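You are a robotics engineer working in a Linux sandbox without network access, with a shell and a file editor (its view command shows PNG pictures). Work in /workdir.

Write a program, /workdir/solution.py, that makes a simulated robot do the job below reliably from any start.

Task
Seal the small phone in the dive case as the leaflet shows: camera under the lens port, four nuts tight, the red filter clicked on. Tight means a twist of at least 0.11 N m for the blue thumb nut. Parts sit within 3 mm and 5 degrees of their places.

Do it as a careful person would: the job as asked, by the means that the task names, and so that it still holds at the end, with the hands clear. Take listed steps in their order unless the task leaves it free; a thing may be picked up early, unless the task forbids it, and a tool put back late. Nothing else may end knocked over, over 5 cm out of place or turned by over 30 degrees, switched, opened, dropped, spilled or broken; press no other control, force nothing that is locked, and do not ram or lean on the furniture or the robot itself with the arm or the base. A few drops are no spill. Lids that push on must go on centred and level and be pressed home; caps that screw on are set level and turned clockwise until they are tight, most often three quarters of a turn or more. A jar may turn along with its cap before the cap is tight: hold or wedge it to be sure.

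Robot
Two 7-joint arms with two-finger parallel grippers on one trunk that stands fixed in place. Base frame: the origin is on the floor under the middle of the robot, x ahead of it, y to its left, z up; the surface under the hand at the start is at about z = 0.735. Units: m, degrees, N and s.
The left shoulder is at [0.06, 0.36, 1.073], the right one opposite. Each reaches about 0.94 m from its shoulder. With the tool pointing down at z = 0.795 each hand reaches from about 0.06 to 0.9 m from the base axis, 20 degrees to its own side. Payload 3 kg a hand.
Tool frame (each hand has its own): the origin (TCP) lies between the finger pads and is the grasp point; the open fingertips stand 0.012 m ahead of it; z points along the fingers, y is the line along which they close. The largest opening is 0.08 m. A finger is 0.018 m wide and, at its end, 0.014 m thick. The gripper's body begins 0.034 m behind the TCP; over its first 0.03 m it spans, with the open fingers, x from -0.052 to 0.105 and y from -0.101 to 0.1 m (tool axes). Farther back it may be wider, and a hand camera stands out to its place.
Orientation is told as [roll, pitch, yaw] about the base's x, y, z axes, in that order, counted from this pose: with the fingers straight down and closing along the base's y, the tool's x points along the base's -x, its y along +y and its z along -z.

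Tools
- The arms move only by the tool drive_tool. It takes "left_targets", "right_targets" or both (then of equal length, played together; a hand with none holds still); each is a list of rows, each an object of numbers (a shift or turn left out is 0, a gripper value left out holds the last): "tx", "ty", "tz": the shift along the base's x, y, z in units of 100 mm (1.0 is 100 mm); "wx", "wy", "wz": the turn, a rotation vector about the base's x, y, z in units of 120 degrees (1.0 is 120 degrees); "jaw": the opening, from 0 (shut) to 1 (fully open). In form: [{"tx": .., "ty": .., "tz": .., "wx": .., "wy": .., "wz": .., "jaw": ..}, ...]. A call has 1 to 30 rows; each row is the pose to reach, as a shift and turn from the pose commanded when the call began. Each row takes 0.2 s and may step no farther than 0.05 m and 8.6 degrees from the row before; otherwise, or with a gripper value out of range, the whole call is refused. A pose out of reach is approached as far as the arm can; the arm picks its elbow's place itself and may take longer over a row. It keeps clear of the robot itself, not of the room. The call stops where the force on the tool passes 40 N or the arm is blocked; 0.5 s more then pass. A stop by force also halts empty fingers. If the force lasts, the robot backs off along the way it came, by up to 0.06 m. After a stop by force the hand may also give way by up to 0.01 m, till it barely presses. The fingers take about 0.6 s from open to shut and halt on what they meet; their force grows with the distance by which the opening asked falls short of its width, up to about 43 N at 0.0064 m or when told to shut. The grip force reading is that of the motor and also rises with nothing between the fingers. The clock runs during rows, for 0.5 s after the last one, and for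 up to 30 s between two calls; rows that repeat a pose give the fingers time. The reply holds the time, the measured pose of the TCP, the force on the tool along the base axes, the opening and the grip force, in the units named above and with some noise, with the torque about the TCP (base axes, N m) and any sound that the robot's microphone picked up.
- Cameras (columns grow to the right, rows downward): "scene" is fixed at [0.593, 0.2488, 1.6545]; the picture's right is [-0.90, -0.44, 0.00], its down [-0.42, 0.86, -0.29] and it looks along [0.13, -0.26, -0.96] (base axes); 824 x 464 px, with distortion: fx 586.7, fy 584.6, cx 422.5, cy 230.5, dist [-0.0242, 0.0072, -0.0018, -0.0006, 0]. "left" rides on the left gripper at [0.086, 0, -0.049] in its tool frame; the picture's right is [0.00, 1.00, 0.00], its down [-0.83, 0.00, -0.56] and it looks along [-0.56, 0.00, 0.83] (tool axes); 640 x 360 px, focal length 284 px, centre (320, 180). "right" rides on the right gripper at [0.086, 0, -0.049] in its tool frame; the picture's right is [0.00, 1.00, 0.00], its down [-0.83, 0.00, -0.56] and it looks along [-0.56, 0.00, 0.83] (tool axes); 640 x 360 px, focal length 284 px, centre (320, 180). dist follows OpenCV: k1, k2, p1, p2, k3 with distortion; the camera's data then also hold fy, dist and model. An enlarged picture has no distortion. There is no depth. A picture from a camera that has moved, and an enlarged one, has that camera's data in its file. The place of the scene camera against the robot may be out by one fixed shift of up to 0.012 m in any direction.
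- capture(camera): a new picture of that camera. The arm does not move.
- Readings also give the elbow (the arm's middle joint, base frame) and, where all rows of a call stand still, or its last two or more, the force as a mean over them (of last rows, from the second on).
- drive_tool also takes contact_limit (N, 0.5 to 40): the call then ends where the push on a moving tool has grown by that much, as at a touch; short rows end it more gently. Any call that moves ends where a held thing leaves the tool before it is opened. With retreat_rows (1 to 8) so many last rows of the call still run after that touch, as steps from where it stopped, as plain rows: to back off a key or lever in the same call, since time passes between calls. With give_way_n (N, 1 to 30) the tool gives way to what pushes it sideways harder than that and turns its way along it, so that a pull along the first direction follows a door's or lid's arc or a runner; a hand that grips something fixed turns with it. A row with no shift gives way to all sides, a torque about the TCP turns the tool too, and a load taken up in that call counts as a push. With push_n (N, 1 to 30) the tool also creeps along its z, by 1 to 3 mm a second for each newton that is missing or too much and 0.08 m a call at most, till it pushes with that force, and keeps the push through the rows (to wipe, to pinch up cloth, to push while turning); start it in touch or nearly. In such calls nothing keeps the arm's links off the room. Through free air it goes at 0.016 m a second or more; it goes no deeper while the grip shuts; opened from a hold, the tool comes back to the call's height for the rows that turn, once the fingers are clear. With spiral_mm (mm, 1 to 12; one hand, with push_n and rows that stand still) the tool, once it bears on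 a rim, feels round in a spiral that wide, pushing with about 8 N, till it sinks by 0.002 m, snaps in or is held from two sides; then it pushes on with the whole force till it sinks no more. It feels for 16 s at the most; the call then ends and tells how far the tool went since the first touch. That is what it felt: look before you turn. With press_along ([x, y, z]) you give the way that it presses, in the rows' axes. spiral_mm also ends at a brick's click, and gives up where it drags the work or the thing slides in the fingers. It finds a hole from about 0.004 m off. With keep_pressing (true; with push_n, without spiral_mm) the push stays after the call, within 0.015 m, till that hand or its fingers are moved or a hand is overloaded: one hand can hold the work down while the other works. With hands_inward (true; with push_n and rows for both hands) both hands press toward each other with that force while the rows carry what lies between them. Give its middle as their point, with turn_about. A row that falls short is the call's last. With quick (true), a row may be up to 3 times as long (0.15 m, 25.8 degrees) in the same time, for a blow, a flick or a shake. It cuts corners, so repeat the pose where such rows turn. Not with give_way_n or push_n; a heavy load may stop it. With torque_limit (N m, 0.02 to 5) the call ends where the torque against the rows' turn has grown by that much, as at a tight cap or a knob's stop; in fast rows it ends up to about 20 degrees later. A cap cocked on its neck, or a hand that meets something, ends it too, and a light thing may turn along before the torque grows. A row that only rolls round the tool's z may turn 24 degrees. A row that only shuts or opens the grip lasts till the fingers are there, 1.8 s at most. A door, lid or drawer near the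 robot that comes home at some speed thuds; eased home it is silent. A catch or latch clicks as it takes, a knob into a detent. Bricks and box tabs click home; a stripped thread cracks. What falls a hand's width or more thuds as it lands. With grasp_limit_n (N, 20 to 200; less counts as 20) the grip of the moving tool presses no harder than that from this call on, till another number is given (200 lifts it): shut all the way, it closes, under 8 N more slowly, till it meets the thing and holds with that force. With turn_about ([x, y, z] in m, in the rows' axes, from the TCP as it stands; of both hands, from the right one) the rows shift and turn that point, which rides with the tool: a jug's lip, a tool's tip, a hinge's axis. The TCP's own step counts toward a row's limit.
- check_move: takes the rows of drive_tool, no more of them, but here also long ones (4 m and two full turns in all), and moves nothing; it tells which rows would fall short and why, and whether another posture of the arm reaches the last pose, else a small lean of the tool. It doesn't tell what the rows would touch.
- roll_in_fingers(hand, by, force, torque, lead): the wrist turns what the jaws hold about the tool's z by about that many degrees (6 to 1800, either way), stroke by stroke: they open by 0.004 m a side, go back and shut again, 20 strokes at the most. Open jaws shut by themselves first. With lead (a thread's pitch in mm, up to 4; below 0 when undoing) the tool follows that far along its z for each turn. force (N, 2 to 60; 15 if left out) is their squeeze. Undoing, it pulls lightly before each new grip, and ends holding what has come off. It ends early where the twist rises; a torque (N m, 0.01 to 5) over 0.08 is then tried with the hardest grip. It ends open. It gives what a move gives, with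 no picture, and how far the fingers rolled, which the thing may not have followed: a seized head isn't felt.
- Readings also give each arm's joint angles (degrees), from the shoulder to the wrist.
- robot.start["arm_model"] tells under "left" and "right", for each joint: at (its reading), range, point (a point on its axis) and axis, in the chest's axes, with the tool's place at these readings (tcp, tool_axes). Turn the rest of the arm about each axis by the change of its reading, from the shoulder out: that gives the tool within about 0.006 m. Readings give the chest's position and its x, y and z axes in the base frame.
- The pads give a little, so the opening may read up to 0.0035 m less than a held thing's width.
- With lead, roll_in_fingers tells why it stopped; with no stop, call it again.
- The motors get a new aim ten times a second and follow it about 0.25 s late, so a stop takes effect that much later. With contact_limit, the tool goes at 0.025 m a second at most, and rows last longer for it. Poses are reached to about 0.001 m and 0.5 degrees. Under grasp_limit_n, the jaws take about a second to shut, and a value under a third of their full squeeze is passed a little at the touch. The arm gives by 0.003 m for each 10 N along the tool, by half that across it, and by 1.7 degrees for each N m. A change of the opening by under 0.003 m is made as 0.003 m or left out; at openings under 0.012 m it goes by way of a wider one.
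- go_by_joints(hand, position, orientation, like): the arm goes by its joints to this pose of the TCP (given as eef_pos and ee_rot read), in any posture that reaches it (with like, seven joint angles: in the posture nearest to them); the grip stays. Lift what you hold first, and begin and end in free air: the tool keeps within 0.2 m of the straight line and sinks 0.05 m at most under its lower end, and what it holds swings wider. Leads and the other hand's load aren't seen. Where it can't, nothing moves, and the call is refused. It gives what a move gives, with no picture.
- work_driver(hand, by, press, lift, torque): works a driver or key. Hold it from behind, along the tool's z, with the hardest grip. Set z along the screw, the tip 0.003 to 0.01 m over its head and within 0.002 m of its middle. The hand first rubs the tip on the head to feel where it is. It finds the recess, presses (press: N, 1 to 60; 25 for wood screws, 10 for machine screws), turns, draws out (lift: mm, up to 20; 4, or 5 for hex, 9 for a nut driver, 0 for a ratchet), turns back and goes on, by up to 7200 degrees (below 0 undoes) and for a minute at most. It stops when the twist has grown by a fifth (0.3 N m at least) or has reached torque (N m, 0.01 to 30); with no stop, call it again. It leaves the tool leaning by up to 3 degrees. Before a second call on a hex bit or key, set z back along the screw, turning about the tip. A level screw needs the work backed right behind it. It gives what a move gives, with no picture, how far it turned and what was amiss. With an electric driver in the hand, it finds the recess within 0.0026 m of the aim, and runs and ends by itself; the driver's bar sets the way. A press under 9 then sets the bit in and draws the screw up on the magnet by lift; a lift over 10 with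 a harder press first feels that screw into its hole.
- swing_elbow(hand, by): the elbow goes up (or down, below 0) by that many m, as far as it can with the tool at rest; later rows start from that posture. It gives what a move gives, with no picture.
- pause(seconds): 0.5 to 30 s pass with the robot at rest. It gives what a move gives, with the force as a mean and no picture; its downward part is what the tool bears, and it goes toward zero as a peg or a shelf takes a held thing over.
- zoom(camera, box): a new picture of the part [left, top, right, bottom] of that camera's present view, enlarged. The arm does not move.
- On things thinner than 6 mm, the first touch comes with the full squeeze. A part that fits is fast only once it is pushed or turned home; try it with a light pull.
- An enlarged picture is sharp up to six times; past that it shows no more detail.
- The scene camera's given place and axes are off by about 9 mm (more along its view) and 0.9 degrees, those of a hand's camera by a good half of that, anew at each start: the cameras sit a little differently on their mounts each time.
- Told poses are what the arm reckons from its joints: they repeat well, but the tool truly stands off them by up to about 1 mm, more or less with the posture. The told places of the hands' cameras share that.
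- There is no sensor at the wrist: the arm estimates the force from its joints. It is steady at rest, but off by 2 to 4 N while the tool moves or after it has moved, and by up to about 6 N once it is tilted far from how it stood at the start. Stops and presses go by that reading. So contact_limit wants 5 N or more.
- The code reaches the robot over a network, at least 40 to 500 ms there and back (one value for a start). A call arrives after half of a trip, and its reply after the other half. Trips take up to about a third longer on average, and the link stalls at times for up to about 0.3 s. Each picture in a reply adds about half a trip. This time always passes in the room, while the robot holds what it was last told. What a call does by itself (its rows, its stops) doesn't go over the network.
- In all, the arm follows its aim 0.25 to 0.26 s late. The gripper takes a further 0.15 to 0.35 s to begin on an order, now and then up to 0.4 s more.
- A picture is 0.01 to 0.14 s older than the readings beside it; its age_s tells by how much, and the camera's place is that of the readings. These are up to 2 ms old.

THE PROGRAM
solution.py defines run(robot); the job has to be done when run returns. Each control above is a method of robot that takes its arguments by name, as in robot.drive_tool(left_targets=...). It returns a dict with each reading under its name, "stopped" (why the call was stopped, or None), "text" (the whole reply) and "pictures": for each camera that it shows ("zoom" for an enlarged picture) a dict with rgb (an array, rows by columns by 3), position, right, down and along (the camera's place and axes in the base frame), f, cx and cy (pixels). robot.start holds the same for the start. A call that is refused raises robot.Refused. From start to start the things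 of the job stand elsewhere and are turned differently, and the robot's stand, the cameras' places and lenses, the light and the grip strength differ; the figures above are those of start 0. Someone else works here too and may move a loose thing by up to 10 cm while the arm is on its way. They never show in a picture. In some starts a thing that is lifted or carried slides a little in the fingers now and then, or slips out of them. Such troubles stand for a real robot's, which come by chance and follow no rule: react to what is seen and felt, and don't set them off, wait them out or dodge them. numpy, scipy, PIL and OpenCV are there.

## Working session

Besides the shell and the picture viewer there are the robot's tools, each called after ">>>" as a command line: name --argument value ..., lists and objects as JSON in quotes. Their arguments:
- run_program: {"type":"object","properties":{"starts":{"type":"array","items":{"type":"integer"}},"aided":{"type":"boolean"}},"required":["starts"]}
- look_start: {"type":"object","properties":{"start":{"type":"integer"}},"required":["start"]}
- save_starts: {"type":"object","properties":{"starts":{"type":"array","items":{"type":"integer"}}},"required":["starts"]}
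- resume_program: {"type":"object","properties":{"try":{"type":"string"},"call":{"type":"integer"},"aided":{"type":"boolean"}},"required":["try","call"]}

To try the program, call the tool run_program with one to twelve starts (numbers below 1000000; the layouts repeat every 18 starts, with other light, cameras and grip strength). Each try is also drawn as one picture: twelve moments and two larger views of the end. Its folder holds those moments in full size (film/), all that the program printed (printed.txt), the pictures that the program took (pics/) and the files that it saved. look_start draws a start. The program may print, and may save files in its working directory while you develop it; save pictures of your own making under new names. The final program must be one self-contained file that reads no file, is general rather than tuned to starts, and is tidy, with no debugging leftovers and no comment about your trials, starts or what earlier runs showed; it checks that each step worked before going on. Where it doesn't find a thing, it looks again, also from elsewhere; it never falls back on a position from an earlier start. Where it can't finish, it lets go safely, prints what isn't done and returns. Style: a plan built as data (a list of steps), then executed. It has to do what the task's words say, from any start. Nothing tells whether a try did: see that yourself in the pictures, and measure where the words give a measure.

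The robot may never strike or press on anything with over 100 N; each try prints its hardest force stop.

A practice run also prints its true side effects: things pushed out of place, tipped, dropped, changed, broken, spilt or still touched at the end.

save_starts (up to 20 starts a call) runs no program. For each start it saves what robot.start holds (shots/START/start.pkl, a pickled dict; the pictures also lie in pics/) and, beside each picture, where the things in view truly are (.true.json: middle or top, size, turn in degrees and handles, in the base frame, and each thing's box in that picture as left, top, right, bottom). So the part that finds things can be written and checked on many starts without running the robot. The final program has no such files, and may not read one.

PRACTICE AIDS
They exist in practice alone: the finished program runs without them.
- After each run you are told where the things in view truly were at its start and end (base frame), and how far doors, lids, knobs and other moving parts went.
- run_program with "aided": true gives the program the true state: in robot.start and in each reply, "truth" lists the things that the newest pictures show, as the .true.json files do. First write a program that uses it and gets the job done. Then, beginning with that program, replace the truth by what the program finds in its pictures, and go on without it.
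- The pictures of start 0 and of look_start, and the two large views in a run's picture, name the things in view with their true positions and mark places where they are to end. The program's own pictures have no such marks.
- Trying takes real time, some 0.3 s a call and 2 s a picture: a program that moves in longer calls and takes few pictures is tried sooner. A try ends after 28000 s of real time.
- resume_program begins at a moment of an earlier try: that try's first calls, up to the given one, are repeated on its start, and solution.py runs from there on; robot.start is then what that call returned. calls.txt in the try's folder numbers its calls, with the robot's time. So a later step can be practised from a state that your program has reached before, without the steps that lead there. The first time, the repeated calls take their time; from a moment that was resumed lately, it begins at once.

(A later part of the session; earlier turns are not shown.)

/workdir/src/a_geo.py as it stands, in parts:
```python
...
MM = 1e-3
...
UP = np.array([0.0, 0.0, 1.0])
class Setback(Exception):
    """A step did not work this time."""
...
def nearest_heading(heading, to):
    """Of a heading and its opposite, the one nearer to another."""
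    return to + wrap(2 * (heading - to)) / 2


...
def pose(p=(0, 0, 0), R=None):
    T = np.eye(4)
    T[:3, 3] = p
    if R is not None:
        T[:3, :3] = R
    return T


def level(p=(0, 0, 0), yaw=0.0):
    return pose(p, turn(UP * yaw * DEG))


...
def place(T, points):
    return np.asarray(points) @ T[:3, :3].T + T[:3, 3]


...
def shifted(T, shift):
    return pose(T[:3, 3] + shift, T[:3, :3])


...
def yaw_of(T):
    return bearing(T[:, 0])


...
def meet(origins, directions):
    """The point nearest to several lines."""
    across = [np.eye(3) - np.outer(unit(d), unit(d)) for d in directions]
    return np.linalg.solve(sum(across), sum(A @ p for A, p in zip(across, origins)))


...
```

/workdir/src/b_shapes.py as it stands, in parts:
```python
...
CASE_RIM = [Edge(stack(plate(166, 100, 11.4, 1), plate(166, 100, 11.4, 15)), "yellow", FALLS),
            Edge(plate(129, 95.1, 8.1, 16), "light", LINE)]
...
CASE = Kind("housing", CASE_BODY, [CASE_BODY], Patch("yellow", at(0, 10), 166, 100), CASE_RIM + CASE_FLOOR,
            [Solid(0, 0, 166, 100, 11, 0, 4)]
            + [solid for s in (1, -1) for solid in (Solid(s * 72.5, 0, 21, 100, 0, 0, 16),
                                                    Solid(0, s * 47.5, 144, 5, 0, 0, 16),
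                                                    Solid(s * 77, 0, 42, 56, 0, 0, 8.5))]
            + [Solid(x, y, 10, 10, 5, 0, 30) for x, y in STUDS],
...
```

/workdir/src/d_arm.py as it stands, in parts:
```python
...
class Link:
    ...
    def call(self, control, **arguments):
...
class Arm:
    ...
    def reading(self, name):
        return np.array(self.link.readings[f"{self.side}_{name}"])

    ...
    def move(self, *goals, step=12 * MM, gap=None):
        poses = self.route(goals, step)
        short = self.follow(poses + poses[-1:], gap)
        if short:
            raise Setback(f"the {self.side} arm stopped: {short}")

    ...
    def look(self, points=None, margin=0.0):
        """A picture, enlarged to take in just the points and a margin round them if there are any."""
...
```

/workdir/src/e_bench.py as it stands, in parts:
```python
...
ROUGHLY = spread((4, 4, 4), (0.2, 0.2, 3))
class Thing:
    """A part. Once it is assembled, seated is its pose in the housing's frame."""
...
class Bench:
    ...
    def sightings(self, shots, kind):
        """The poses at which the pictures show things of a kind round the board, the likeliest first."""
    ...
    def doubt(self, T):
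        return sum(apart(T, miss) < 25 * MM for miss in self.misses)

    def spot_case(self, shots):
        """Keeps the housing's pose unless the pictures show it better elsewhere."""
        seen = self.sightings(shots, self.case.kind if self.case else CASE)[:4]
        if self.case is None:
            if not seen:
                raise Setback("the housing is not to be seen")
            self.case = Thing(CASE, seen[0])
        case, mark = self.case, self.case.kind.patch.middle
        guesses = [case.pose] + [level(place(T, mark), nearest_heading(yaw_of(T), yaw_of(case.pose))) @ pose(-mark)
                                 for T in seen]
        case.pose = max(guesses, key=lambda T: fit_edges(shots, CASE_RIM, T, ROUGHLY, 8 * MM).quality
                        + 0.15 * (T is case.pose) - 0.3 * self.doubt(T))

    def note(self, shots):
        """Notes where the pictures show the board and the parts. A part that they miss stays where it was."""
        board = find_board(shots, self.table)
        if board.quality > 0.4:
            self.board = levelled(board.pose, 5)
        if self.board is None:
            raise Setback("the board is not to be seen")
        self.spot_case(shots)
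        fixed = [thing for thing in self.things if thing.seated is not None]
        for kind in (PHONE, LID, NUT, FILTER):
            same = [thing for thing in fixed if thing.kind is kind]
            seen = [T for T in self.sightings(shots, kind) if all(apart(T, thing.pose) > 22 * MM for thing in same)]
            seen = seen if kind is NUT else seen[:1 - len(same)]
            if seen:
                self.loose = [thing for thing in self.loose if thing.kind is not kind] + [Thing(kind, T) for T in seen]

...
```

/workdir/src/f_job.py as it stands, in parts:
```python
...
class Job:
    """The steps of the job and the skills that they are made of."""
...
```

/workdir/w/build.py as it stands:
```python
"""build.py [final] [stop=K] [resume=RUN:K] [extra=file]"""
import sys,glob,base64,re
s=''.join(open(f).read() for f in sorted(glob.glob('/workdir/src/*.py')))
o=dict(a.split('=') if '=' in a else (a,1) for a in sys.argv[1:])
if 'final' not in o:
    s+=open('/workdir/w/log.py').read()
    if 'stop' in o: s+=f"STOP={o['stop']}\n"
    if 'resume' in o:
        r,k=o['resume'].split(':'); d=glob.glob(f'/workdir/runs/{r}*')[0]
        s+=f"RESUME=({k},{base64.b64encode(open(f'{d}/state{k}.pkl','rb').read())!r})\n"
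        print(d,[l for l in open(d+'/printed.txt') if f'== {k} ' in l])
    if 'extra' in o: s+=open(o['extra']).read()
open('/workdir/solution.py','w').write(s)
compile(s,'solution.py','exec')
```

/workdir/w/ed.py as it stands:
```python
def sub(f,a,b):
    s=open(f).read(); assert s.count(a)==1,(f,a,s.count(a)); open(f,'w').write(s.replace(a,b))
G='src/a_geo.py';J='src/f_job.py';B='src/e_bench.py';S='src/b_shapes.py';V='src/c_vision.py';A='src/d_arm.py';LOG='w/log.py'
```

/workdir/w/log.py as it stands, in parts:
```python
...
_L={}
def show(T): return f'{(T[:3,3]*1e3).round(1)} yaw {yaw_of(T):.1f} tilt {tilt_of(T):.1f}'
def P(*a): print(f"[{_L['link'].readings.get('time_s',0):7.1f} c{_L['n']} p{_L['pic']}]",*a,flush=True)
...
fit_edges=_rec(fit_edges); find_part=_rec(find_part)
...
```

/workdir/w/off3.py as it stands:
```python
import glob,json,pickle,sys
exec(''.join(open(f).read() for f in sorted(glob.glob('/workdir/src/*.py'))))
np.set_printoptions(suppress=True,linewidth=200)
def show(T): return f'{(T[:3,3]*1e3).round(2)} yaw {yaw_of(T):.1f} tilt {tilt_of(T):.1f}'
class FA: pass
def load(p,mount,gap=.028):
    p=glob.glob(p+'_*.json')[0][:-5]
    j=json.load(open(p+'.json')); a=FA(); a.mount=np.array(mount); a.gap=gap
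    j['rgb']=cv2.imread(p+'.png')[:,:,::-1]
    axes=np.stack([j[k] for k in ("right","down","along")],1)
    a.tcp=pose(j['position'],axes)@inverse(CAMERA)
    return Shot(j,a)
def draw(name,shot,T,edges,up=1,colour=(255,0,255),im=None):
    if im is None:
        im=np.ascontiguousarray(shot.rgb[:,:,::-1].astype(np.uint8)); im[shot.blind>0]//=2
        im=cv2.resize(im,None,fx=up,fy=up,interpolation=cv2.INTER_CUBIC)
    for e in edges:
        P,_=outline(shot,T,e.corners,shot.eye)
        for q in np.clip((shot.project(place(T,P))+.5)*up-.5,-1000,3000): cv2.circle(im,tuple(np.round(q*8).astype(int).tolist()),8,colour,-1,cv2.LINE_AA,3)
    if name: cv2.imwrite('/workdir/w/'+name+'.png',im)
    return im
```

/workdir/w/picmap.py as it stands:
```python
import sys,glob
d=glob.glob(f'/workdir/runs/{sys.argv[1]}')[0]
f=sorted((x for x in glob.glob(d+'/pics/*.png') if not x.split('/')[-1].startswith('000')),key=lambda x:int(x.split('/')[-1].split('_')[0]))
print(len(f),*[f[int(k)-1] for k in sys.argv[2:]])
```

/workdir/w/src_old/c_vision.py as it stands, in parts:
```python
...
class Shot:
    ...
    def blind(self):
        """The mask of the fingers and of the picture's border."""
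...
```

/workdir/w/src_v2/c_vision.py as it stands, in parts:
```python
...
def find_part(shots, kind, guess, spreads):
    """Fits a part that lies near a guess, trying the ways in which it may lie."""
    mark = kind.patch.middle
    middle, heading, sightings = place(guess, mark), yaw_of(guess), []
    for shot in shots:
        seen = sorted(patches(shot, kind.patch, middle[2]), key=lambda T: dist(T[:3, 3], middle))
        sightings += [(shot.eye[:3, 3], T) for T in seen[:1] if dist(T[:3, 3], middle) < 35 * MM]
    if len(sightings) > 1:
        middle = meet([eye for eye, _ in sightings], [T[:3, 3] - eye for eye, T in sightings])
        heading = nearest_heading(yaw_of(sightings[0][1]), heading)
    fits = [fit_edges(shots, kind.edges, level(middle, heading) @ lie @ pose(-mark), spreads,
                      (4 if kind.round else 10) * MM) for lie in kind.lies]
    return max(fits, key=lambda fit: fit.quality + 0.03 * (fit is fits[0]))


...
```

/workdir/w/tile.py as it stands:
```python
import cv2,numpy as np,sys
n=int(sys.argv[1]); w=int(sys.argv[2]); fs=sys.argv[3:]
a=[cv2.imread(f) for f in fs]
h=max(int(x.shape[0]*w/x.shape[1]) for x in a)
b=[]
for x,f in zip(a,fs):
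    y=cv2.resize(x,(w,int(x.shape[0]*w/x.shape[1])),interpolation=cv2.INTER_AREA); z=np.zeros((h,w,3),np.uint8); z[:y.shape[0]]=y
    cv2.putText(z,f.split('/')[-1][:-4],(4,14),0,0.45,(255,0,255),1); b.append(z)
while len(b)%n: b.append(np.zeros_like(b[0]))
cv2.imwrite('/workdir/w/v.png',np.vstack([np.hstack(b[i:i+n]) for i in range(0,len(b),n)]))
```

```bash
cd /workdir; sed -n 1,95p runs/027_start7/printed.txt | cut -c1-190; grep -n "Setback\|fit housing" runs/027_start7/printed.txt | tail -16 | cut -c1-150
```

```text
[    2.0 c0 p0] == 0 find the housing  (real 0 s, table 735.0)
[    5.2 c2 p0]    glide left [ 550.  280. 1080.] yaw 180.0 tilt 0.0 [  5.2  -9.1   4.  127.6   0.6  61.5   8.9] err 0.2 t 1.6 real 0.4
[    7.8 c4 p1]    glide left [ 600.   50. 1050.] yaw 180.0 tilt 5.0 [ 36.8  11.5  -6.8 108.   -1.6  56.2  30.9] err 1.4 t 2.6 real 0.7
[   10.1 c6 p2]    glide left [ 420.  100. 1080.] yaw 180.0 tilt 20.0 [ 53.1  -8.4 -20.8 124.3   7.9  80.4  30.6] err 0.7 t 2.3 real 0.6
[   11.9 c8 p3]    glide left [ 420.  200. 1200.] yaw 180.0 tilt 8.0 [ 20.8 -25.    1.3 123.9   3.6  88.4  21.7] err 0.7 t 1.8 real 0.5
[   13.8 c10 p4]    glide left [ 420.  360. 1000.] yaw 180.0 tilt 0.0 [ -0.8 -27.7   1.  157.7   0.5  50.3  -0.3] err 0.9 t 1.9 real 0.6
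[   17.5 c12 p4]    glide right [ 550. -280. 1080.] yaw 180.0 tilt 0.0 [  5.3  -9.1   3.8 127.6   0.6  61.4   8.7] err 0.4 t 1.8 real 0.5
[   19.4 c14 p5]    glide right [ 600.  -50. 1050.] yaw 180.0 tilt 5.0 [ 36.7  11.7  -6.7 107.7  -1.3  56.5  30.8] err 0.4 t 1.9 real 0.6
[   20.9 c16 p6]    glide right [ 420. -100. 1080.] yaw 180.0 tilt 20.0 [ 52.9  -8.7 -20.4 124.5   7.8  80.3  30.4] err 0.8 t 1.5 real 0.4
[   22.8 c18 p7]    glide right [ 420. -200. 1200.] yaw 180.0 tilt 8.0 [ 21.1 -25.1   0.9 124.1   3.6  88.3  21.5] err 0.2 t 1.9 real 0.6
[   22.8 c19 p8]   board q 0.81
[   22.8 c19 p8]   board [637.6 -11.4 735. ] yaw -2.3 tilt 0.0 | housing [655. -12.]; phone [677. 141.]; lid [ 696. -186.]; nut [509.  31.]; nut [529.  71.]; nut [777.  10.]; nut [522. 232.]
[   22.8 c19 p8] == 1 calibrate the cameras  (real 12 s, table 735.0)
[   26.5 c21 p8]    glide right [665.4 -14.4 874.2] yaw 165.4 tilt 10.0 [25.  43.2  4.2 82.5  4.3 61.9 40.8] err 0.4 t 3.7 real 0.8
[   29.1 c24 p9]    glide right [628.2 -27.  843.3] yaw -149.6 tilt 20.0 [ 49.9  34.3 -17.3 115.2  32.8  13.7 -24.1] err 0.7 t 2.6 real 0.7
[   31.1 c27 p10]    glide right [654.8  14.5 835.8] yaw -105.6 tilt 11.5 [ 40.7  47.   -8.2  83.   -5.1  56.  -37. ] err 0.1 t 2.0 real 0.5
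[   33.0 c30 p11]    glide right [640.2 -66.6 881.5] yaw -104.6 tilt 15.0 [ 14.4  28.5  11.6 112.3  12.3  30.7 -61.4] err 0.5 t 1.9 real 0.5
[   34.8 c33 p12]    glide right [636.4  19.4 850.6] yaw -59.6 tilt 20.0 [ 41.2  41.9  -4.7  90.5 -21.1  52.3 -69.2] err 0.9 t 1.8 real 0.5
[   37.4 c36 p13]    glide right [665.1 -14.3 874.2] yaw -14.6 tilt 0.0 [  27.    38.8    3.2   91.6   -2.4   49.4 -134.2] err 0.9 t 2.6 real 0.6
[   37.4 c37 p14]   fit housing q 0.95 [657.6 -10.2 740.4] yaw -3.1 tilt 0.3 | d [ 3.   1.4 -0.6] [ 1.82  1.34 -1.79 -0.02 -0.67  0.58]
[   41.9 c38 p14]    glide right [ 420. -360. 1000.] yaw 180.0 tilt 0.0 [ -2.3 -28.1   2.3 158.1   1.7  49.8  -1.2] err 0.5 t 4.5 real 1.1
[   45.9 c40 p14]    glide left [668.5  -7.7 873.5] yaw -166.8 tilt 10.0 [24.9 46.1  6.3 77.7  2.6 63.8 41.5] err 0.5 t 4.0 real 1.1
[   48.5 c43 p15]    glide left [631.6   5.9 842.6] yaw 148.2 tilt 20.0 [ 50.9  36.  -17.3 112.3  32.2  14.8 -23. ] err 0.6 t 2.6 real 0.7
[   50.6 c46 p16]    glide left [657.2 -36.3 835.2] yaw 104.2 tilt 11.5 [ 44.4  50.1 -11.8  78.1  -1.4  58.1 -39.1] err 0.7 t 2.1 real 0.5
[   52.7 c49 p17]    glide left [644.6  45.2 880.8] yaw 103.2 tilt 15.0 [ 15.8  30.5  11.9 109.2  10.9  31.6 -60.3] err 0.4 t 2.1 real 0.6
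[   55.0 c52 p18]    glide left [638.7 -40.8 850. ] yaw 58.2 tilt 20.0 [ 58.7  47.4 -25.2  86.8  -1.8  51.8 -80.1] err 0.4 t 2.3 real 0.6
[   57.3 c55 p19]    glide left [668.2  -7.7 873.6] yaw 13.2 tilt 0.0 [  29.6   41.5    1.9   86.9   -2.    51.7 -134.6] err 0.8 t 2.3 real 0.7
[   57.3 c56 p20]   fit housing q 0.96 [656.6 -10.5 741.1] yaw -2.0 tilt 0.2 | d [-1.  -0.3  0.7] [ 1.44  1.59  4.82 -0.19  0.3  -0.36]
[   57.3 c56 p20] == 2 find the parts  (real 30 s, table 734.9)
[   62.1 c57 p20]    glide left [ 550.  280. 1080.] yaw 180.0 tilt 0.0 [  9.2  -9.1   0.  127.6   0.1  61.4   9.2] err 0.7 t 4.8 real 1.2
[   64.0 c59 p21]    glide left [ 600.   50. 1050.] yaw 180.0 tilt 5.0 [ 37.1  11.8  -7.1 107.4  -1.2  56.9  30.9] err 1.1 t 1.9 real 0.5
[   65.6 c61 p22]    glide left [ 420.  100. 1080.] yaw 180.0 tilt 20.0 [ 53.4  -8.6 -21.1 124.3   7.9  80.6  30.5] err 0.6 t 1.6 real 0.5
[   67.5 c63 p23]    glide left [ 420.  200. 1200.] yaw 180.0 tilt 8.0 [ 21.1 -25.    0.8 123.8   3.6  88.7  21.4] err 1.1 t 1.9 real 0.6
[   69.4 c65 p24]    glide left [ 420.  360. 1000.] yaw 180.0 tilt 0.0 [ -1.  -27.9   1.  157.8   0.5  50.3  -0.2] err 0.4 t 1.9 real 0.5
[   71.0 c66 p24]    glide right [ 550. -280. 1080.] yaw 180.0 tilt 0.0 [  8.6  -8.9   0.7 127.4   0.1  61.6   9.3] err 0.8 t 1.6 real 0.5
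[   73.5 c68 p25]    glide right [ 600.  -50. 1050.] yaw 180.0 tilt 5.0 [ 37.5  11.6  -7.6 108.   -1.2  56.1  30.8] err 0.7 t 2.5 real 0.6
[   75.8 c70 p26]    glide right [ 420. -100. 1080.] yaw 180.0 tilt 20.0 [ 52.4  -8.4 -20.2 124.3   8.1  80.6  30.4] err 0.1 t 2.3 real 0.6
[   77.6 c72 p27]    glide right [ 420. -200. 1200.] yaw 180.0 tilt 8.0 [ 20.7 -25.    1.3 123.9   3.6  88.6  21.5] err 0.7 t 1.8 real 0.5
[   77.6 c73 p28]   board q 0.81
[   77.6 c73 p28]   board [642.1  -9.2 734.9] yaw -2.4 tilt 0.0 | housing [657. -11.]; phone [682. 141.]; lid [ 699. -184.]; nut [513.  32.]; nut [534.  72.]; nut [782.  10.]; nut [526. 232.
[   77.6 c73 p28] == 3 bring the housing within reach of both hands  (real 41 s, table 734.9)
[   82.3 c75 p28]    glide right [676.2 -44.  878.3] yaw -59.6 tilt 10.0 [ 13.8  39.3  13.7  91.7   1.6  50.8 -96.8] err 0.4 t 4.7 real 1.5
[   85.5 c78 p29]    glide right [647.2 -16.  874.3] yaw -149.6 tilt 0.0 [34.3 36.3 -4.5 96.1  3.7 47.6 -2.2] err 0.6 t 3.2 real 1.0
[   85.5 c79 p30]   fit housing q 0.92 [657.5 -10.3 740.2] yaw -3.1 tilt 0.3 | d [ 1.   0.2 -0.9] 
[   88.9 c81 p30]    glide right [677.1 -43.8 877.4] yaw -59.7 tilt 10.0 [ 13.8  39.5  13.7  91.5   1.4  50.8 -96.6] err 0.4 t 3.4 real 1.0
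[   92.3 c84 p31]    glide right [648.2 -15.8 873.4] yaw -149.7 tilt 0.0 [30.1 36.5  0.2 95.9 -0.2 47.7  0.3] err 0.6 t 3.4 real 1.0
[   92.3 c85 p32]   fit housing q 0.88 [657.6 -10.1 740.1] yaw -3.1 tilt 0.3 | d [ 0.1  0.2 -0.1] 
[   96.2 c89 p32]    glide right [585.2  -6.1 816.9] yaw -93.1 tilt 0.0 [ 33.1  35.3   0.9 108.1  -1.2  36.5 -52.1] err 0.3 t 2.0 real 0.6
[   97.4 c91 p33]   fit housing q 0.94 [657.9 -10.8 740.4] yaw -3.2 tilt 0.1 | d [ 0.2 -0.7  0.2] 
[  102.7 c94 p33]    feel right 16.0 short 0.0 F [-1.   0.7  1.1] gap 0.0332
[  105.7 c96 p33]   grasp housing right cost 5.0 final False lean 0 yaw 87 stretch 0.555 open 33 gap 20.6 grip 26.4 held [ -0.1 -72.5  22. ] 0
[  109.6 c99 p33]    go_by_joints ['stopped (right hand): the held thing left the tool; the commanded pose is now the measured one']
[  109.6 c99 p33]    glide right [412.2  72.9 811.9] yaw 180.0 tilt 0.0 [ 49.1  31.   -5.4 117.3   5.5  31.9   0.1] err 80.3 t 2.1 real 0.9
Setback at 'bring the housing within reach of both hands': the housing slipped out of the fingers
[  110.5 c100 p33]    glide left [ 420.  360. 1000.] yaw 180.0 tilt 0.0 [ -1.  -27.8   1.1 157.8   0.5  50.3  -0.1] err 0.4 t 0.9 real 0.6
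[  113.9 c102 p33]    glide right [ 420. -360. 1000.] yaw 180.0 tilt 0.0 [ -0.9 -27.9   0.9 158.    0.6  49.8  -0.7] err 0.1 t 2.4 real 0.7
[  116.2 c103 p33]    glide left [ 534.7  256.2 1064.9] yaw 162.7 tilt 0.0 [ 11.5 -10.    0.8 130.8   0.2  59.4  -4.9] err 0.6 t 2.3 real 0.6
[  118.4 c105 p34]    glide left [ 600.5   34.2 1023.3] yaw -171.1 tilt 5.0 [ 38.5  14.9  -7.2 107.1  -1.6  54.5  41.3] err 0.3 t 2.2 real 0.6
[  120.0 c107 p35]    glide left [ 459.3  130.7 1050.8] yaw -163.5 tilt 20.0 [ 47.2  -5.4 -22.  125.7  11.8  74.6  37.3] err 0.6 t 1.6 real 0.5
[  122.8 c109 p36]    glide left [ 410.9  241.5 1166.7] yaw -160.6 tilt 8.0 [ 15.2 -30.    1.  133.    5.   83.6  34.6] err 0.3 t 2.8 real 0.8
[  124.6 c111 p37]    glide left [ 420.  360. 1000.] yaw 180.0 tilt 0.0 [ -0.9 -27.8   1.1 157.9   0.5  49.9  -0.5] err 0.7 t 1.8 real 0.7
[  127.6 c113 p37]    glide right [ 509.7 -255.5 1097.2] yaw -169.7 tilt 0.0 [ 12.  -15.9   1.2 132.1   0.1  63.8   2.8] err 0.7 t 1.6 real 0.5
[  130.5 c115 p38]    glide right [ 574.5  -25.2 1051. ] yaw 161.9 tilt 5.0 [ 34.6  10.6  -0.7 108.6  -4.3  57.9  54.2] err 0.6 t 2.9 real 0.8
[  132.4 c117 p39]    glide right [ 379.8 -122.  1107.8] yaw 177.0 tilt 20.0 [ 48.9 -18.3 -16.  130.2   6.9  83.3  35.5] err 0.7 t 1.9 real 0.6
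[  134.9 c119 p40]    glide right [ 397.4 -196.5 1186.4] yaw 172.3 tilt 8.0 [ 22.2 -28.7   1.2 129.    4.6  86.8  30.2] err 0.9 t 2.5 real 0.6
[  134.9 c120 p41]   board q 0.77
[  134.9 c120 p41]   board [641.6  -9.4 734.9] yaw -2.5 tilt 0.0 | housing [536.  -6.]; phone [681. 140.]; lid [ 699. -184.]; nut [781.  11.]; nut [526. 232.]; filter [525. 163.]
[  139.7 c122 p41]    glide right [552.8 -43.5 926.6] yaw -65.4 tilt 11.2 [ 19.9  16.9  10.9 119.9  11.7  42.8 -92.8] err 0.6 t 4.8 real 1.0
[  142.9 c125 p42]    glide right [526.  -13.2 923.4] yaw -142.2 tilt 0.5 [ 37.3  16.4  -0.8 120.4   0.5  42.7  -1.4] err 0.7 t 3.2 real 0.9
[  142.9 c126 p43]   fit housing q 0.22 [538.    0.3 761.9] yaw -42.4 tilt 8.9 | d [  2.4   6.1 -28.4] 
Setback at 'bring the housing within reach of both hands': the housing is not seen where it should be
[  144.0 c127 p43]    glide left [ 420.  360. 1000.] yaw 180.0 tilt 0.0 [ -1.  -27.9   1.1 158.    0.4  49.9  -0.4] err 0.3 t 1.1 real 0.4
[  146.0 c128 p43]    glide right [ 420. -360. 1000.] yaw 180.0 tilt 0.0 [ -1.1 -28.    1.2 158.    0.5  50.   -0.3] err 0.6 t 2.0 real 0.8
[  147.6 c129 p43]    glide left [ 508.9  302.9 1075.5] yaw 163.3 tilt 0.0 [  7.4 -16.3  -0.1 135.7  -0.3  60.8  -9. ] err 0.8 t 1.6 real 0.6
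[  150.2 c131 p44]    glide left [ 598.5   44.6 1056.7] yaw 177.4 tilt 5.0 [ 36.2  11.4  -5.7 107.1  -1.4  57.3  28.7] err 1.1 t 2.6 real 0.7
[  152.6 c133 p45]    glide left [ 430.1  120.4 1119.2] yaw -177.7 tilt 20.0 [ 50.6 -10.6 -20.8 120.6   6.9  86.1  31.6] err 0.4 t 2.4 real 0.8
[  154.4 c135 p46]    glide left [ 414.1  221.2 1233.1] yaw 160.9 tilt 8.0 [ 20.6 -26.4   0.5 120.    0.5  94.5   2. ] err 1.0 t 1.8 real 0.6
[  156.4 c137 p47]    glide left [ 420.  360. 1000.] yaw 180.0 tilt 0.0 [ -0.9 -27.9   1.  157.9   0.7  49.9  -0.8] err 0.2 t 2.0 real 0.6
[  158.7 c138 p47]    glide right [ 503.6 -232.3 1083.7] yaw 162.1 tilt 0.0 [ 15.  -15.3   0.9 133.5   0.4  62.   33.7] err 0.8 t 2.3 real 1.1
[  161.2 c140 p48]    glide right [ 616.   -90.3 1018.5] yaw 176.1 tilt 5.0 [ 33.2  12.7  -7.2 111.2  -1.2  52.   31.1] err 0.6 t 2.5 real 0.7
[  163.7 c142 p49]    glide right [ 436.4  -68.  1108.3] yaw 175.5 tilt 20.0 [ 48.1  -4.2 -14.7 116.   11.   84.3  35.3] err 0.2 t 2.5 real 0.6
[  165.5 c144 p50]    glide right [ 468.  -236.1 1213.7] yaw 169.3 tilt 8.0 [ 23.3 -19.5  -6.8 117.    1.6  89.4  27.7] err 0.4 t 1.8 real 0.5
[  165.5 c145 p51]   board q 0.81
[  165.5 c145 p51]   board [642.1  -9.2 734.9] yaw -2.5 tilt 0.0 | housing [536.  -6.]; phone [681. 141.]; lid [ 700. -184.]; nut [782.  11.]; nut [527. 232.]; filter [525. 164.]
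[  170.7 c147 p51]    glide right [563.4 -33.6 927.3] yaw -45.0 tilt 10.2 [  24.9   20.3    6.3  113.5   10.3   49.3 -111.2] err 0.7 t 5.2 real 1.0
[  174.1 c150 p52]    glide right [521.5 -18.6 922.5] yaw -137.6 tilt 3.7 [ 42.8  14.6  -6.4 124.3   3.   37.7  -8. ] err 0.6 t 3.4 real 0.9
[  174.1 c151 p53]   fit housing q 0.02 [534.4   1.3 772.8] yaw -42.0 tilt 4.0 | d [ -1.2   7.1 -17.5] 
Setback at 'bring the housing within reach of both hands': the housing is not seen where it should be
[  175.1 c152 p53]    glide left [ 420.  360. 1000.] yaw 180.0 tilt 0.0 [ -0.9 -27.9   1.  158.    0.6  49.9  -0.7] err 0.1 t 1.0 real 0.2
[  177.2 c153 p53]    glide right [ 420. -360. 1000.] yaw 180.0 tilt 0.0 [ -0.8 -27.9   0.9 157.9   0.5  50.   -0.3] err 0.3 t 2.1 real 1.0
[  179.7 c154 p53]    glide left [ 564.3  250.1 1068.7] yaw -163.1 tilt 0.0 [ 10.2  -5.    2.1 124.8   0.1  60.4  28.9] err 0.7 t 2.5 real 0.9
[  181.5 c156 p54]    glide left [ 564.2   85.  1042.5] yaw 167.7 tilt 5.0 [ 39.6   3.8 -10.7 119.6  -1.3  52.   17.1] err 0.7 t 1.8 real 0.5
[  183.1 c158 p55]    glide left [ 468.5  110.8 1057.8] yaw -169.5 tilt 20.0 [ 37.7  -1.9 -10.9 120.9  11.8  77.2  33.1] err 0.9 t 1.6 real 0.5
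[  185.5 c160 p56]    glide left [ 407.1  203.2 1188.5] yaw 166.5 tilt 8.0 [ 22.6 -27.1   0.8 127.2   1.6  87.6   9.9] err 0.7 t 2.4 real 0.6
[  187.3 c162 p57]    glide left [ 420.  360. 1000.] yaw 180.0 tilt 0.0 [ -0.9 -27.9   1.1 157.9   0.5  49.9  -0.6] err 0.4 t 1.8 real 0.7
49:[   97.4 c91 p33]   fit housing q 0.94 [657.9 -10.8 740.4] yaw -3.2 tilt 0.1 | d [ 0.2 -0.7  0.2] 
54:Setback at 'bring the housing within reach of both hands': the housing slipped out of the fingers
70:[  142.9 c126 p43]   fit housing q 0.22 [538.    0.3 761.9] yaw -42.4 tilt 8.9 | d [  2.4   6.1 -28.4] 
71:Setback at 'bring the housing within reach of both hands': the housing is not seen where it should be
87:[  174.1 c151 p53]   fit housing q 0.02 [534.4   1.3 772.8] yaw -42.0 tilt 4.0 | d [ -1.2   7.1 -17.5] 
88:Setback at 'bring the housing within reach of both hands': the housing is not seen where it should be
104:[  204.3 c176 p63]   fit housing q 0.01 [532.8  -1.  777.5] yaw -41.1 tilt 8.6 | d [ -2.7   4.8 -12.7] 
105:Setback at 'bring the housing within reach of both hands': the housing is not seen where it should be
121:[  231.6 c201 p73]   fit housing q 0.05 [533.3  -0.5 775.6] yaw -42.4 tilt 7.4 | d [ -2.3   5.3 -14.6] 
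122:Setback at 'bring the housing within reach of both hands': the housing is not seen where it should be
138:[  261.0 c226 p83]   fit housing q 0.25 [534.7   9.9 751.6] yaw 137.0 tilt 1.4 | d [ -0.8  15.7 -38.6] 
139:Setback at 'bring the housing within reach of both hands': the housing is not seen where it should be
155:[  292.4 c251 p93]   fit housing q 0.05 [533.4   1.9 772.6] yaw -41.4 tilt 9.6 | d [ -2.1   7.7 -17.7] 
156:Setback at 'bring the housing within reach of both hands': the housing is not seen where it should be
172:[  322.9 c276 p103]   fit housing q 0.19 [536.6  -1.  767. ] yaw -44.1 tilt 8.8 | d [  1.    4.8 -23.2] 
173:Setback at 'bring the housing within reach of both hands': the housing is not seen where it should be
```

```bash
cd /workdir; python w/tile.py 2 800 $(python w/picmap.py 027_start7 96 100 102 103 | cut -d' ' -f2-)
```

```text
(no output)
```

View /workdir/w/v.png

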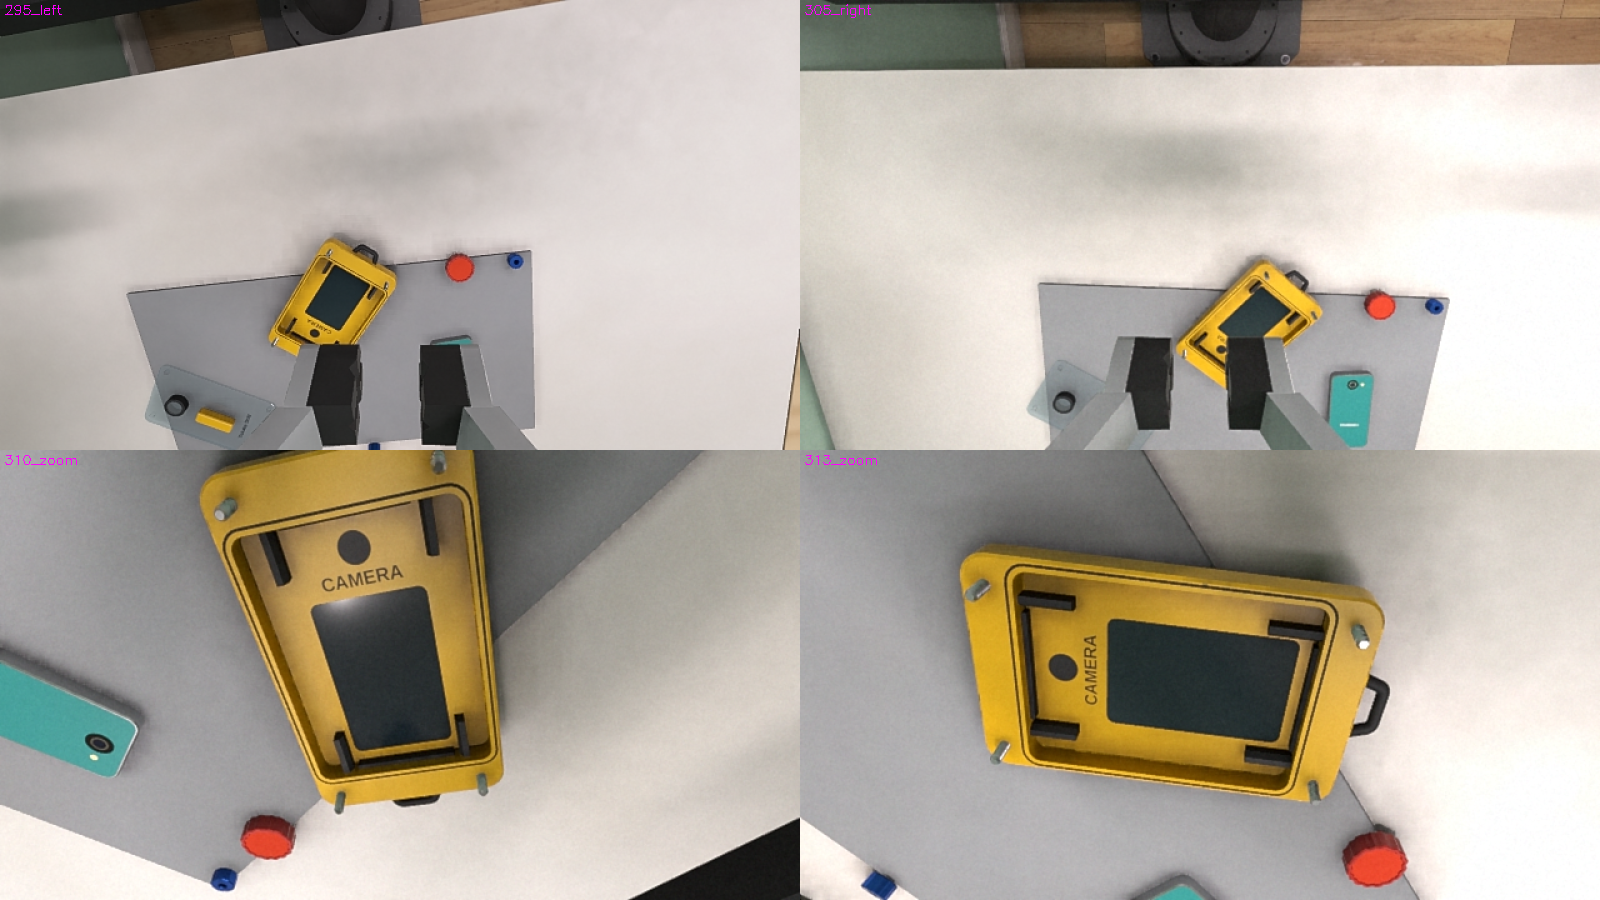

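```bash
cd /workdir; sed -n 94,101p runs/027_start7/calls.txt; cat > w/x3.py <<'E'
def run(robot):
    _L.update(n=0,pic=0,t0=time.time())
    robot.start.setdefault("arm_model",{s:{"point":[[0.06,0.36*k,0]]} for s,k in (("left",1),("right",-1))})
    job=Job(robot); a=job.arms[1]; _L['link']=a.link
    def rep(t):
        a.link.call('pause',seconds=1.5); P(t,show(a.tcp),'F',a.reading('ft_force'),'M',a.reading('moment'),'gap',a.gap,a.reading('grip_force'))
    rep('start')
    a.move(shifted(a.aim,UP*.04),step=.004); rep('up')
    a.look()
    for k in range(16):
        try: a.move(shifted(a.aim,[-.01,0,0]),step=.002)
        except Setback as e: P(e)
        rep(k)
        if a.gap<.005: break
E
python w/build.py extra=w/x3.py
```

```text
94 99.9 s drive_tool
95 102.7 s drive_tool
96 104.1 s drive_tool
97 105.7 s drive_tool
98 106.1 s check_move
99 107.5 s drive_tool
100 109.6 s go_by_joints
101 110.5 s go_by_joints
```

>>> resume_program --try "027_start7" --call 97

```text
start 7: the program ran to its end; ended at 145 s after 20 calls; force stops 0; side effects: none; picture: runs/028_start7/film.png
truly, at the start (base frame, m): dive housing middle [0.65, -0.011, 0.756], turned -93.0 degrees; small teal phone middle [0.681, 0.141, 0.745], turned 91.0 degrees; clear housing lid middle [0.686, -0.207, 0.75], turned 147.0 degrees; blue thumb nut middle [0.533, 0.072, 0.746], turned 127.0 degrees; blue thumb nut middle [0.512, 0.031, 0.746], turned 70.0 degrees; blue thumb nut middle [0.526, 0.232, 0.746], turned 157.0 degrees; blue thumb nut middle [0.784, 0.01, 0.744], turned -109.0 degrees; red lens filter middle [0.524, 0.163, 0.747], turned 35.0 degrees; dive case board middle [0.642, -0.01, 0.738], turned -93.0 degrees; dive case leaflet middle [0.941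, -0.022, 0.868], turned -82.0 degrees
truly, at the end (base frame, m): dive housing middle [0.562, -0.005, 0.763], turned -97.0 degrees; small teal phone middle [0.681, 0.141, 0.745], turned 91.0 degrees; clear housing lid middle [0.686, -0.207, 0.75], turned 147.0 degrees; blue thumb nut middle [0.526, 0.232, 0.746], turned 157.0 degrees; blue thumb nut middle [0.784, 0.01, 0.744], turned -110.0 degrees; red lens filter middle [0.524, 0.163, 0.747], turned 35.0 degrees; dive case board middle [0.642, -0.01, 0.738], turned -93.0 degrees; dive case leaflet middle [0.941, -0.022, 0.868], turned -82.0 degrees
[  107.8 c1 p0] start [585.6  -7.3 781.9] yaw -93.1 tilt 0.1 F [-2.1 -0.1 -2.8] M [0.1  0.09 0.04] gap 0.0206 26.5
[  112.9 c3 p0] up [585.   -7.1 822.1] yaw -93.1 tilt 0.1 F [-1.1 -0.3 -2.7] M [ 0.22 -0.05 -0.07] gap 0.0206 26.4
[  117.1 c6 p1] 0 [575.   -6.9 821.7] yaw -93.1 tilt 0.1 F [ 0.8 -0.3 -3.4] M [ 0.15  0.11 -0.06] gap 0.0206 26.8
[  121.2 c8 p1] 1 [565.2  -6.9 822. ] yaw -93.1 tilt 0.1 F [-0.4  0.8 -3.1] M [-0.02  0.02 -0.06] gap 0.0206 26.1
[  125.3 c10 p1] 2 [555.6  -7.2 821.9] yaw -93.1 tilt 0.1 F [-0.3 -1.2 -3.4] M [ 0.16  0.04 -0.13] gap 0.0206 25.7
[  129.4 c12 p1] 3 [545.3  -7.2 821.6] yaw -93.1 tilt 0.1 F [ 0.3 -0.8 -2.6] M [ 0.16  0.06 -0.18] gap 0.0206 25.5
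[  133.5 c14 p1] 4 [535.3  -7.  821.6] yaw -93.1 tilt 0.1 F [ 1.7 -0.3 -1. ] M [ 0.04  0.15 -0.17] gap 0.0206 26.3
[  137.6 c16 p1] 5 [525.2  -6.8 821.4] yaw -93.1 tilt 0.1 F [ 1.8  0.  -2.9] M [-0.01  0.23 -0.18] gap 0.0206 25.6
[  141.7 c18 p1] 6 [515.6  -6.9 822. ] yaw -93.1 tilt 0.1 F [-0.1  0.3 -2. ] M [ 0.09  0.06 -0.08] gap 0.0206 25.5
[  143.3 c19 p1]    drive_tool ['stopped in row 6 (right hand): the held thing left the tool; the commanded pose is now the measured one']
[  143.3 c19 p1] the right arm stopped: stopped in row 6 (right hand): the held thing left the tool; the commanded pose is now the measured one
[  145.3 c20 p1] 7 [506.   -6.6 821.7] yaw -93.1 tilt 0.1 F [0.1 1.1 0.5] M [ 0.1   0.   -0.13] gap 0.0 20.0
```

```bash
cd /workdir; python - <<'E'
exec(open('w/ed.py').read())
sub(B,'''        """Keeps the housing's pose unless the pictures show it better elsewhere."""
        seen = self.sightings(shots, self.case.kind if self.case else CASE)[:4]
        if self.case is None:
            if not seen:
                raise Setback("the housing is not to be seen")
            self.case = Thing(CASE, seen[0])
        case, mark = self.case, self.case.kind.patch.middle
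        guesses = [case.pose] + [level(place(T, mark), nearest_heading(yaw_of(T), yaw_of(case.pose))) @ pose(-mark)
                                 for T in seen]
        case.pose = max(guesses, key=lambda T: fit_edges(shots, CASE_RIM, T, ROUGHLY, 8 * MM).quality
                        + 0.15 * (T is case.pose) - 0.3 * self.doubt(T))
''','''        """Keeps the housing's pose if the pictures bear it out, and else takes the likeliest sighting."""
        def quality(T):
            return fit_edges(shots, CASE_RIM, T, ROUGHLY, 8 * MM).quality

        case = self.case or Thing(CASE, level())
        if quality(case.pose) < 0.5:
            mark = case.kind.patch.middle
            seen = [level(place(T, mark), nearest_heading(yaw_of(T), yaw_of(case.pose))) @ pose(-mark)
                    for T in self.sightings(shots, case.kind)[:4]]
            if not seen and self.case is None:
                raise Setback("the housing is not to be seen")
            case.pose = max(seen, key=lambda T: quality(T) - 0.2 * self.doubt(T), default=case.pose)
        self.case = case
''')
sub(V,'''    if len(sightings) > 1:
        middle = meet([eye for eye, _ in sightings], [T[:3, 3] - eye for eye, T in sightings])
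        heading = nearest_heading(yaw_of(sightings[0][1]), heading)
''','''    if sightings:
        middle, heading = sightings[0][1][:3, 3], nearest_heading(yaw_of(sightings[0][1]), heading)
    if len(sightings) > 1:
        middle = meet([eye for eye, _ in sightings], [T[:3, 3] - eye for eye, T in sightings])
''')
E
cat > w/t8.py <<'E'
exec(open('/workdir/w/off3.py').read())
import zlib,subprocess
def fits(run):
    f=open(f'/workdir/runs/{run}/fits.pkl','rb')
    while 1:
        try: yield pickle.load(f)
        except EOFError: return
def pics(run):
    return sorted((x for x in glob.glob(f'/workdir/runs/{run}/pics/*.png') if not x.split('/')[-1].startswith('000')),key=lambda x:int(x.split('/')[-1].split('_')[0]))
def shots(run,rec):
    P=pics(run); out=[]
    for n,m,b in rec[2]:
        s=load(P[n-1].rsplit('_',1)[0],m); s.blind=np.frombuffer(zlib.decompress(b),np.uint8).reshape(s.blind.shape).copy(); out.append(s)
    return out
if __name__=='__main__':
  for run in ('026_start7','026_start5','026_start9','026_start15','026_start12','026_start1'):
    print(run,[(r[1],round(r[4][1],2)) for r in fits(run) if r[0]=='fit_edges' and len(r[2])==6 and len(r[3][0])==2])
E
python w/t8.py
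```

```text
026_start7 [(14, np.float64(0.23)), (14, np.float64(0.23)), (69, np.float64(0.12)), (69, np.float64(0.13)), (108, np.float64(0.08)), (108, np.float64(0.21)), (130, np.float64(0.17)), (130, np.float64(0.18)), (519, np.float64(0.33)), (519, 0.0), (519, np.float64(0.34)), (519, 0.0)]
026_start5 [(14, np.float64(0.24)), (14, np.float64(0.24)), (68, np.float64(0.02)), (68, np.float64(0.02)), (108, np.float64(0.13)), (108, np.float64(0.01)), (131, np.float64(0.15)), (131, np.float64(0.03))]
026_start9 [(15, np.float64(0.11)), (15, np.float64(0.11)), (71, np.float64(0.07)), (71, np.float64(0.07)), (170, np.float64(0.04)), (170, np.float64(0.04)), (202, np.float64(0.01)), (202, np.float64(0.02)), (275, np.float64(0.0)), (275, np.float64(0.0)), (411, np.float64(0.04)), (411, np.float64(0.04)), (411, 0.0), (516, np.float64(0.09)), (516, np.float64(0.09)), (516, 0.0), (516, 0.0), (626, np.float64(0.13)), (626, 0.0), (626, 0.0), (626, np.float64(0.13)), (626, 0.0)]
026_start15 [(14, np.float64(0.07)), (14, np.float64(0.07)), (70, np.float64(0.03)), (70, np.float64(0.03)), (238, np.float64(0.02)), (238, np.float64(0.02)), (283, np.float64(0.03)), (283, np.float64(0.03))]
026_start12 [(44, np.float64(0.2)), (44, np.float64(0.2)), (58, np.float64(0.23)), (58, np.float64(0.23)), (116, np.float64(0.24)), (227, np.float64(0.31)), (227, np.float64(0.31))]
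026_start1 [(15, np.float64(0.13)), (15, np.float64(0.13)), (70, np.float64(0.07)), (70, np.float64(0.07)), (505, np.float64(0.28)), (505, np.float64(0.28)), (505, 0.0), (505, 0.0), (545, np.float64(0.27)), (545, np.float64(0.27)), (545, 0.0), (545, 0.0), (545, 0.0), (585, np.float64(0.28)), (585, 0.0), (585, np.float64(0.27)), (585, 0.0), (624, np.float64(0.26)), (624, np.float64(0.26)), (624, 0.0), (624, 0.0), (624, 0.0)]
```

```bash
cd /workdir; cat > w/t9.py <<'E'
exec(open('/workdir/w/t8.py').read().split("if __name__")[0])
for run in ('026_start7','026_start5','026_start9','026_start15','026_start12','026_start1'):
    out=[]
    for r in fits(run):
        if r[0]=='fit_edges' and len(r[2])==6 and len(r[3][0])==2:
            S=shots(run,r); T=r[3][1]
            out.append((r[1],(T[:3,3]*1e3).round().tolist(),*[round(float(fit_edges(S,CASE_RIM[:1],X,ROUGHLY,8*MM).quality),2) for X in (T,shifted(T,[.02,.02,0]),shifted(T,[.0,.04,0]),T@level(yaw=20))]))
    print(run); [print('  ',o) for o in out[:14]]
E
python w/t9.py
```

```text
026_start7
   (14, [655.0, -12.0, 741.0], 0.77, 0.16, 0.2, 0.19)
   (14, [655.0, -12.0, 741.0], 0.77, 0.16, 0.2, 0.19)
   (69, [657.0, -11.0, 741.0], 0.95, 0.15, 0.21, 0.31)
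   (69, [658.0, -11.0, 741.0], 0.95, 0.14, 0.22, 0.3)
   (108, [495.0, -21.0, 781.0], 0.14, 0.19, 0.14, 0.14)
   (108, [550.0, -16.0, 741.0], 0.76, 0.13, 0.22, 0.17)
   (130, [495.0, -21.0, 781.0], 0.25, 0.2, 0.12, 0.15)
   (130, [554.0, -7.0, 741.0], 0.77, 0.09, 0.18, 0.18)
   (519, [381.0, -22.0, 735.0], 0.81, 0.0, 0.21, 0.15)
   (519, [312.0, -32.0, 741.0], 0.0, 0.0, 0.0, 0.0)
   (519, [382.0, -22.0, 741.0], 0.8, 0.0, 0.16, 0.2)
   (519, [449.0, -20.0, 741.0], 0.0, 0.0, 0.0, 0.0)
026_start5
   (14, [786.0, -39.0, 741.0], 0.55, 0.26, 0.2, 0.29)
   (14, [786.0, -39.0, 741.0], 0.55, 0.26, 0.2, 0.29)
   (68, [793.0, -44.0, 742.0], 0.89, 0.21, 0.51, 0.42)
   (68, [792.0, -45.0, 741.0], 0.89, 0.21, 0.51, 0.37)
   (108, [660.0, -5.0, 783.0], 0.14, 0.14, 0.11, 0.09)
   (108, [707.0, -26.0, 741.0], 0.95, 0.12, 0.43, 0.34)
   (131, [660.0, -5.0, 783.0], 0.14, 0.17, 0.14, 0.1)
   (131, [706.0, -25.0, 741.0], 0.95, 0.12, 0.44, 0.5)
026_start9
   (15, [558.0, -173.0, 741.0], 0.62, 0.1, 0.46, 0.22)
   (15, [558.0, -173.0, 741.0], 0.62, 0.1, 0.46, 0.22)
   (71, [558.0, -177.0, 742.0], 0.79, 0.13, 0.35, 0.32)
   (71, [560.0, -179.0, 741.0], 0.79, 0.13, 0.35, 0.35)
   (170, [423.0, 4.0, 734.0], 0.89, 0.13, 0.26, 0.18)
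   (170, [424.0, 5.0, 741.0], 0.89, 0.14, 0.26, 0.26)
   (202, [422.0, 4.0, 735.0], 0.89, 0.11, 0.32, 0.3)
   (202, [424.0, 4.0, 741.0], 0.89, 0.12, 0.27, 0.26)
   (275, [423.0, 4.0, 734.0], 0.89, 0.1, 0.22, 0.28)
   (275, [424.0, 5.0, 741.0], 0.89, 0.1, 0.21, 0.25)
   (411, [420.0, -2.0, 734.0], 0.97, 0.0, 0.27, 0.23)
   (411, [419.0, -0.0, 741.0], 0.97, 0.0, 0.27, 0.2)
   (411, [348.0, -8.0, 741.0], 0.0, 0.0, 0.0, 0.0)
   (516, [416.0, -1.0, 736.0], 0.81, 0.0, 0.21, 0.15)
026_start15
   (14, [690.0, -187.0, 741.0], 0.57, 0.37, 0.09, 0.28)
   (14, [690.0, -187.0, 741.0], 0.57, 0.37, 0.09, 0.28)
   (70, [687.0, -189.0, 741.0], 0.93, 0.62, 0.14, 0.34)
   (70, [687.0, -186.0, 741.0], 0.93, 0.62, 0.12, 0.33)
   (238, [422.0, -61.0, 735.0], 0.92, 0.0, 0.21, 0.43)
   (238, [422.0, -59.0, 741.0], 0.93, 0.0, 0.2, 0.17)
   (283, [421.0, -60.0, 734.0], 0.99, 0.0, 0.25, 0.13)
   (283, [421.0, -59.0, 741.0], 0.99, 0.0, 0.25, 0.22)
026_start12
   (44, [550.0, 15.0, 741.0], 0.62, 0.23, 0.0, 0.25)
   (44, [550.0, 15.0, 741.0], 0.62, 0.23, 0.0, 0.25)
   (58, [550.0, 15.0, 741.0], 0.68, 0.24, 0.1, 0.23)
   (58, [545.0, 11.0, 741.0], 0.69, 0.28, 0.17, 0.29)
   (116, [547.0, 12.0, 740.0], 0.97, 0.33, 0.13, 0.22)
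   (227, [547.0, 12.0, 742.0], 0.91, 0.34, 0.0, 0.31)
   (227, [549.0, 9.0, 741.0], 0.91, 0.34, 0.0, 0.26)
026_start1
   (15, [756.0, -44.0, 741.0], 0.66, 0.14, 0.25, 0.3)
   (15, [756.0, -44.0, 741.0], 0.66, 0.14, 0.25, 0.3)
   (70, [756.0, -46.0, 741.0], 0.95, 0.12, 0.24, 0.62)
   (70, [757.0, -45.0, 741.0], 0.95, 0.12, 0.25, 0.98)
   (505, [463.0, -57.0, 735.0], 0.76, 0.0, 0.14, 0.21)
   (505, [463.0, -58.0, 741.0], 0.76, 0.0, 0.18, 0.2)
   (505, [529.0, -71.0, 741.0], 0.0, 0.0, 0.0, 0.0)
   (505, [390.0, -44.0, 741.0], 0.0, 0.14, 0.0, 0.09)
   (545, [462.0, -57.0, 735.0], 0.8, 0.08, 0.19, 0.21)
   (545, [461.0, -55.0, 741.0], 0.8, 0.07, 0.18, 0.2)
   (545, [389.0, -40.0, 741.0], 0.0, 0.15, 0.0, 0.07)
   (545, [530.0, -39.0, 741.0], 0.0, 0.0, 0.0, 0.0)
   (545, [531.0, -55.0, 741.0], 0.0, 0.0, 0.0, 0.0)
   (585, [461.0, -57.0, 735.0], 0.83, 0.0, 0.18, 0.19)
```

```bash
cd /workdir; python - <<'E'
exec(open('w/ed.py').read())
s=open(B).read()
a=s.index('        """Keeps the housing'); b=s.index('    def note(self')
s=s[:a]+'''        """Keeps the housing's pose unless the pictures show its outline better elsewhere."""
        seen = self.sightings(shots, self.case.kind if self.case else CASE)[:4]
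        if self.case is None:
            if not seen:
                raise Setback("the housing is not to be seen")
            self.case = Thing(CASE, seen[0])
        case, mark = self.case, self.case.kind.patch.middle
        guesses = [case.pose] + [level(place(T, mark), nearest_heading(yaw_of(T), yaw_of(case.pose))) @ pose(-mark)
                                 for T in seen]
        case.pose = max(guesses, key=lambda T: fit_edges(shots, CASE_RIM[:1], T, ROUGHLY, 8 * MM).quality
                        + 0.05 * (T is case.pose))

'''+s[b:]
open(B,'w').write(s)
E
python w/build.py
```

```text
(no output)
```

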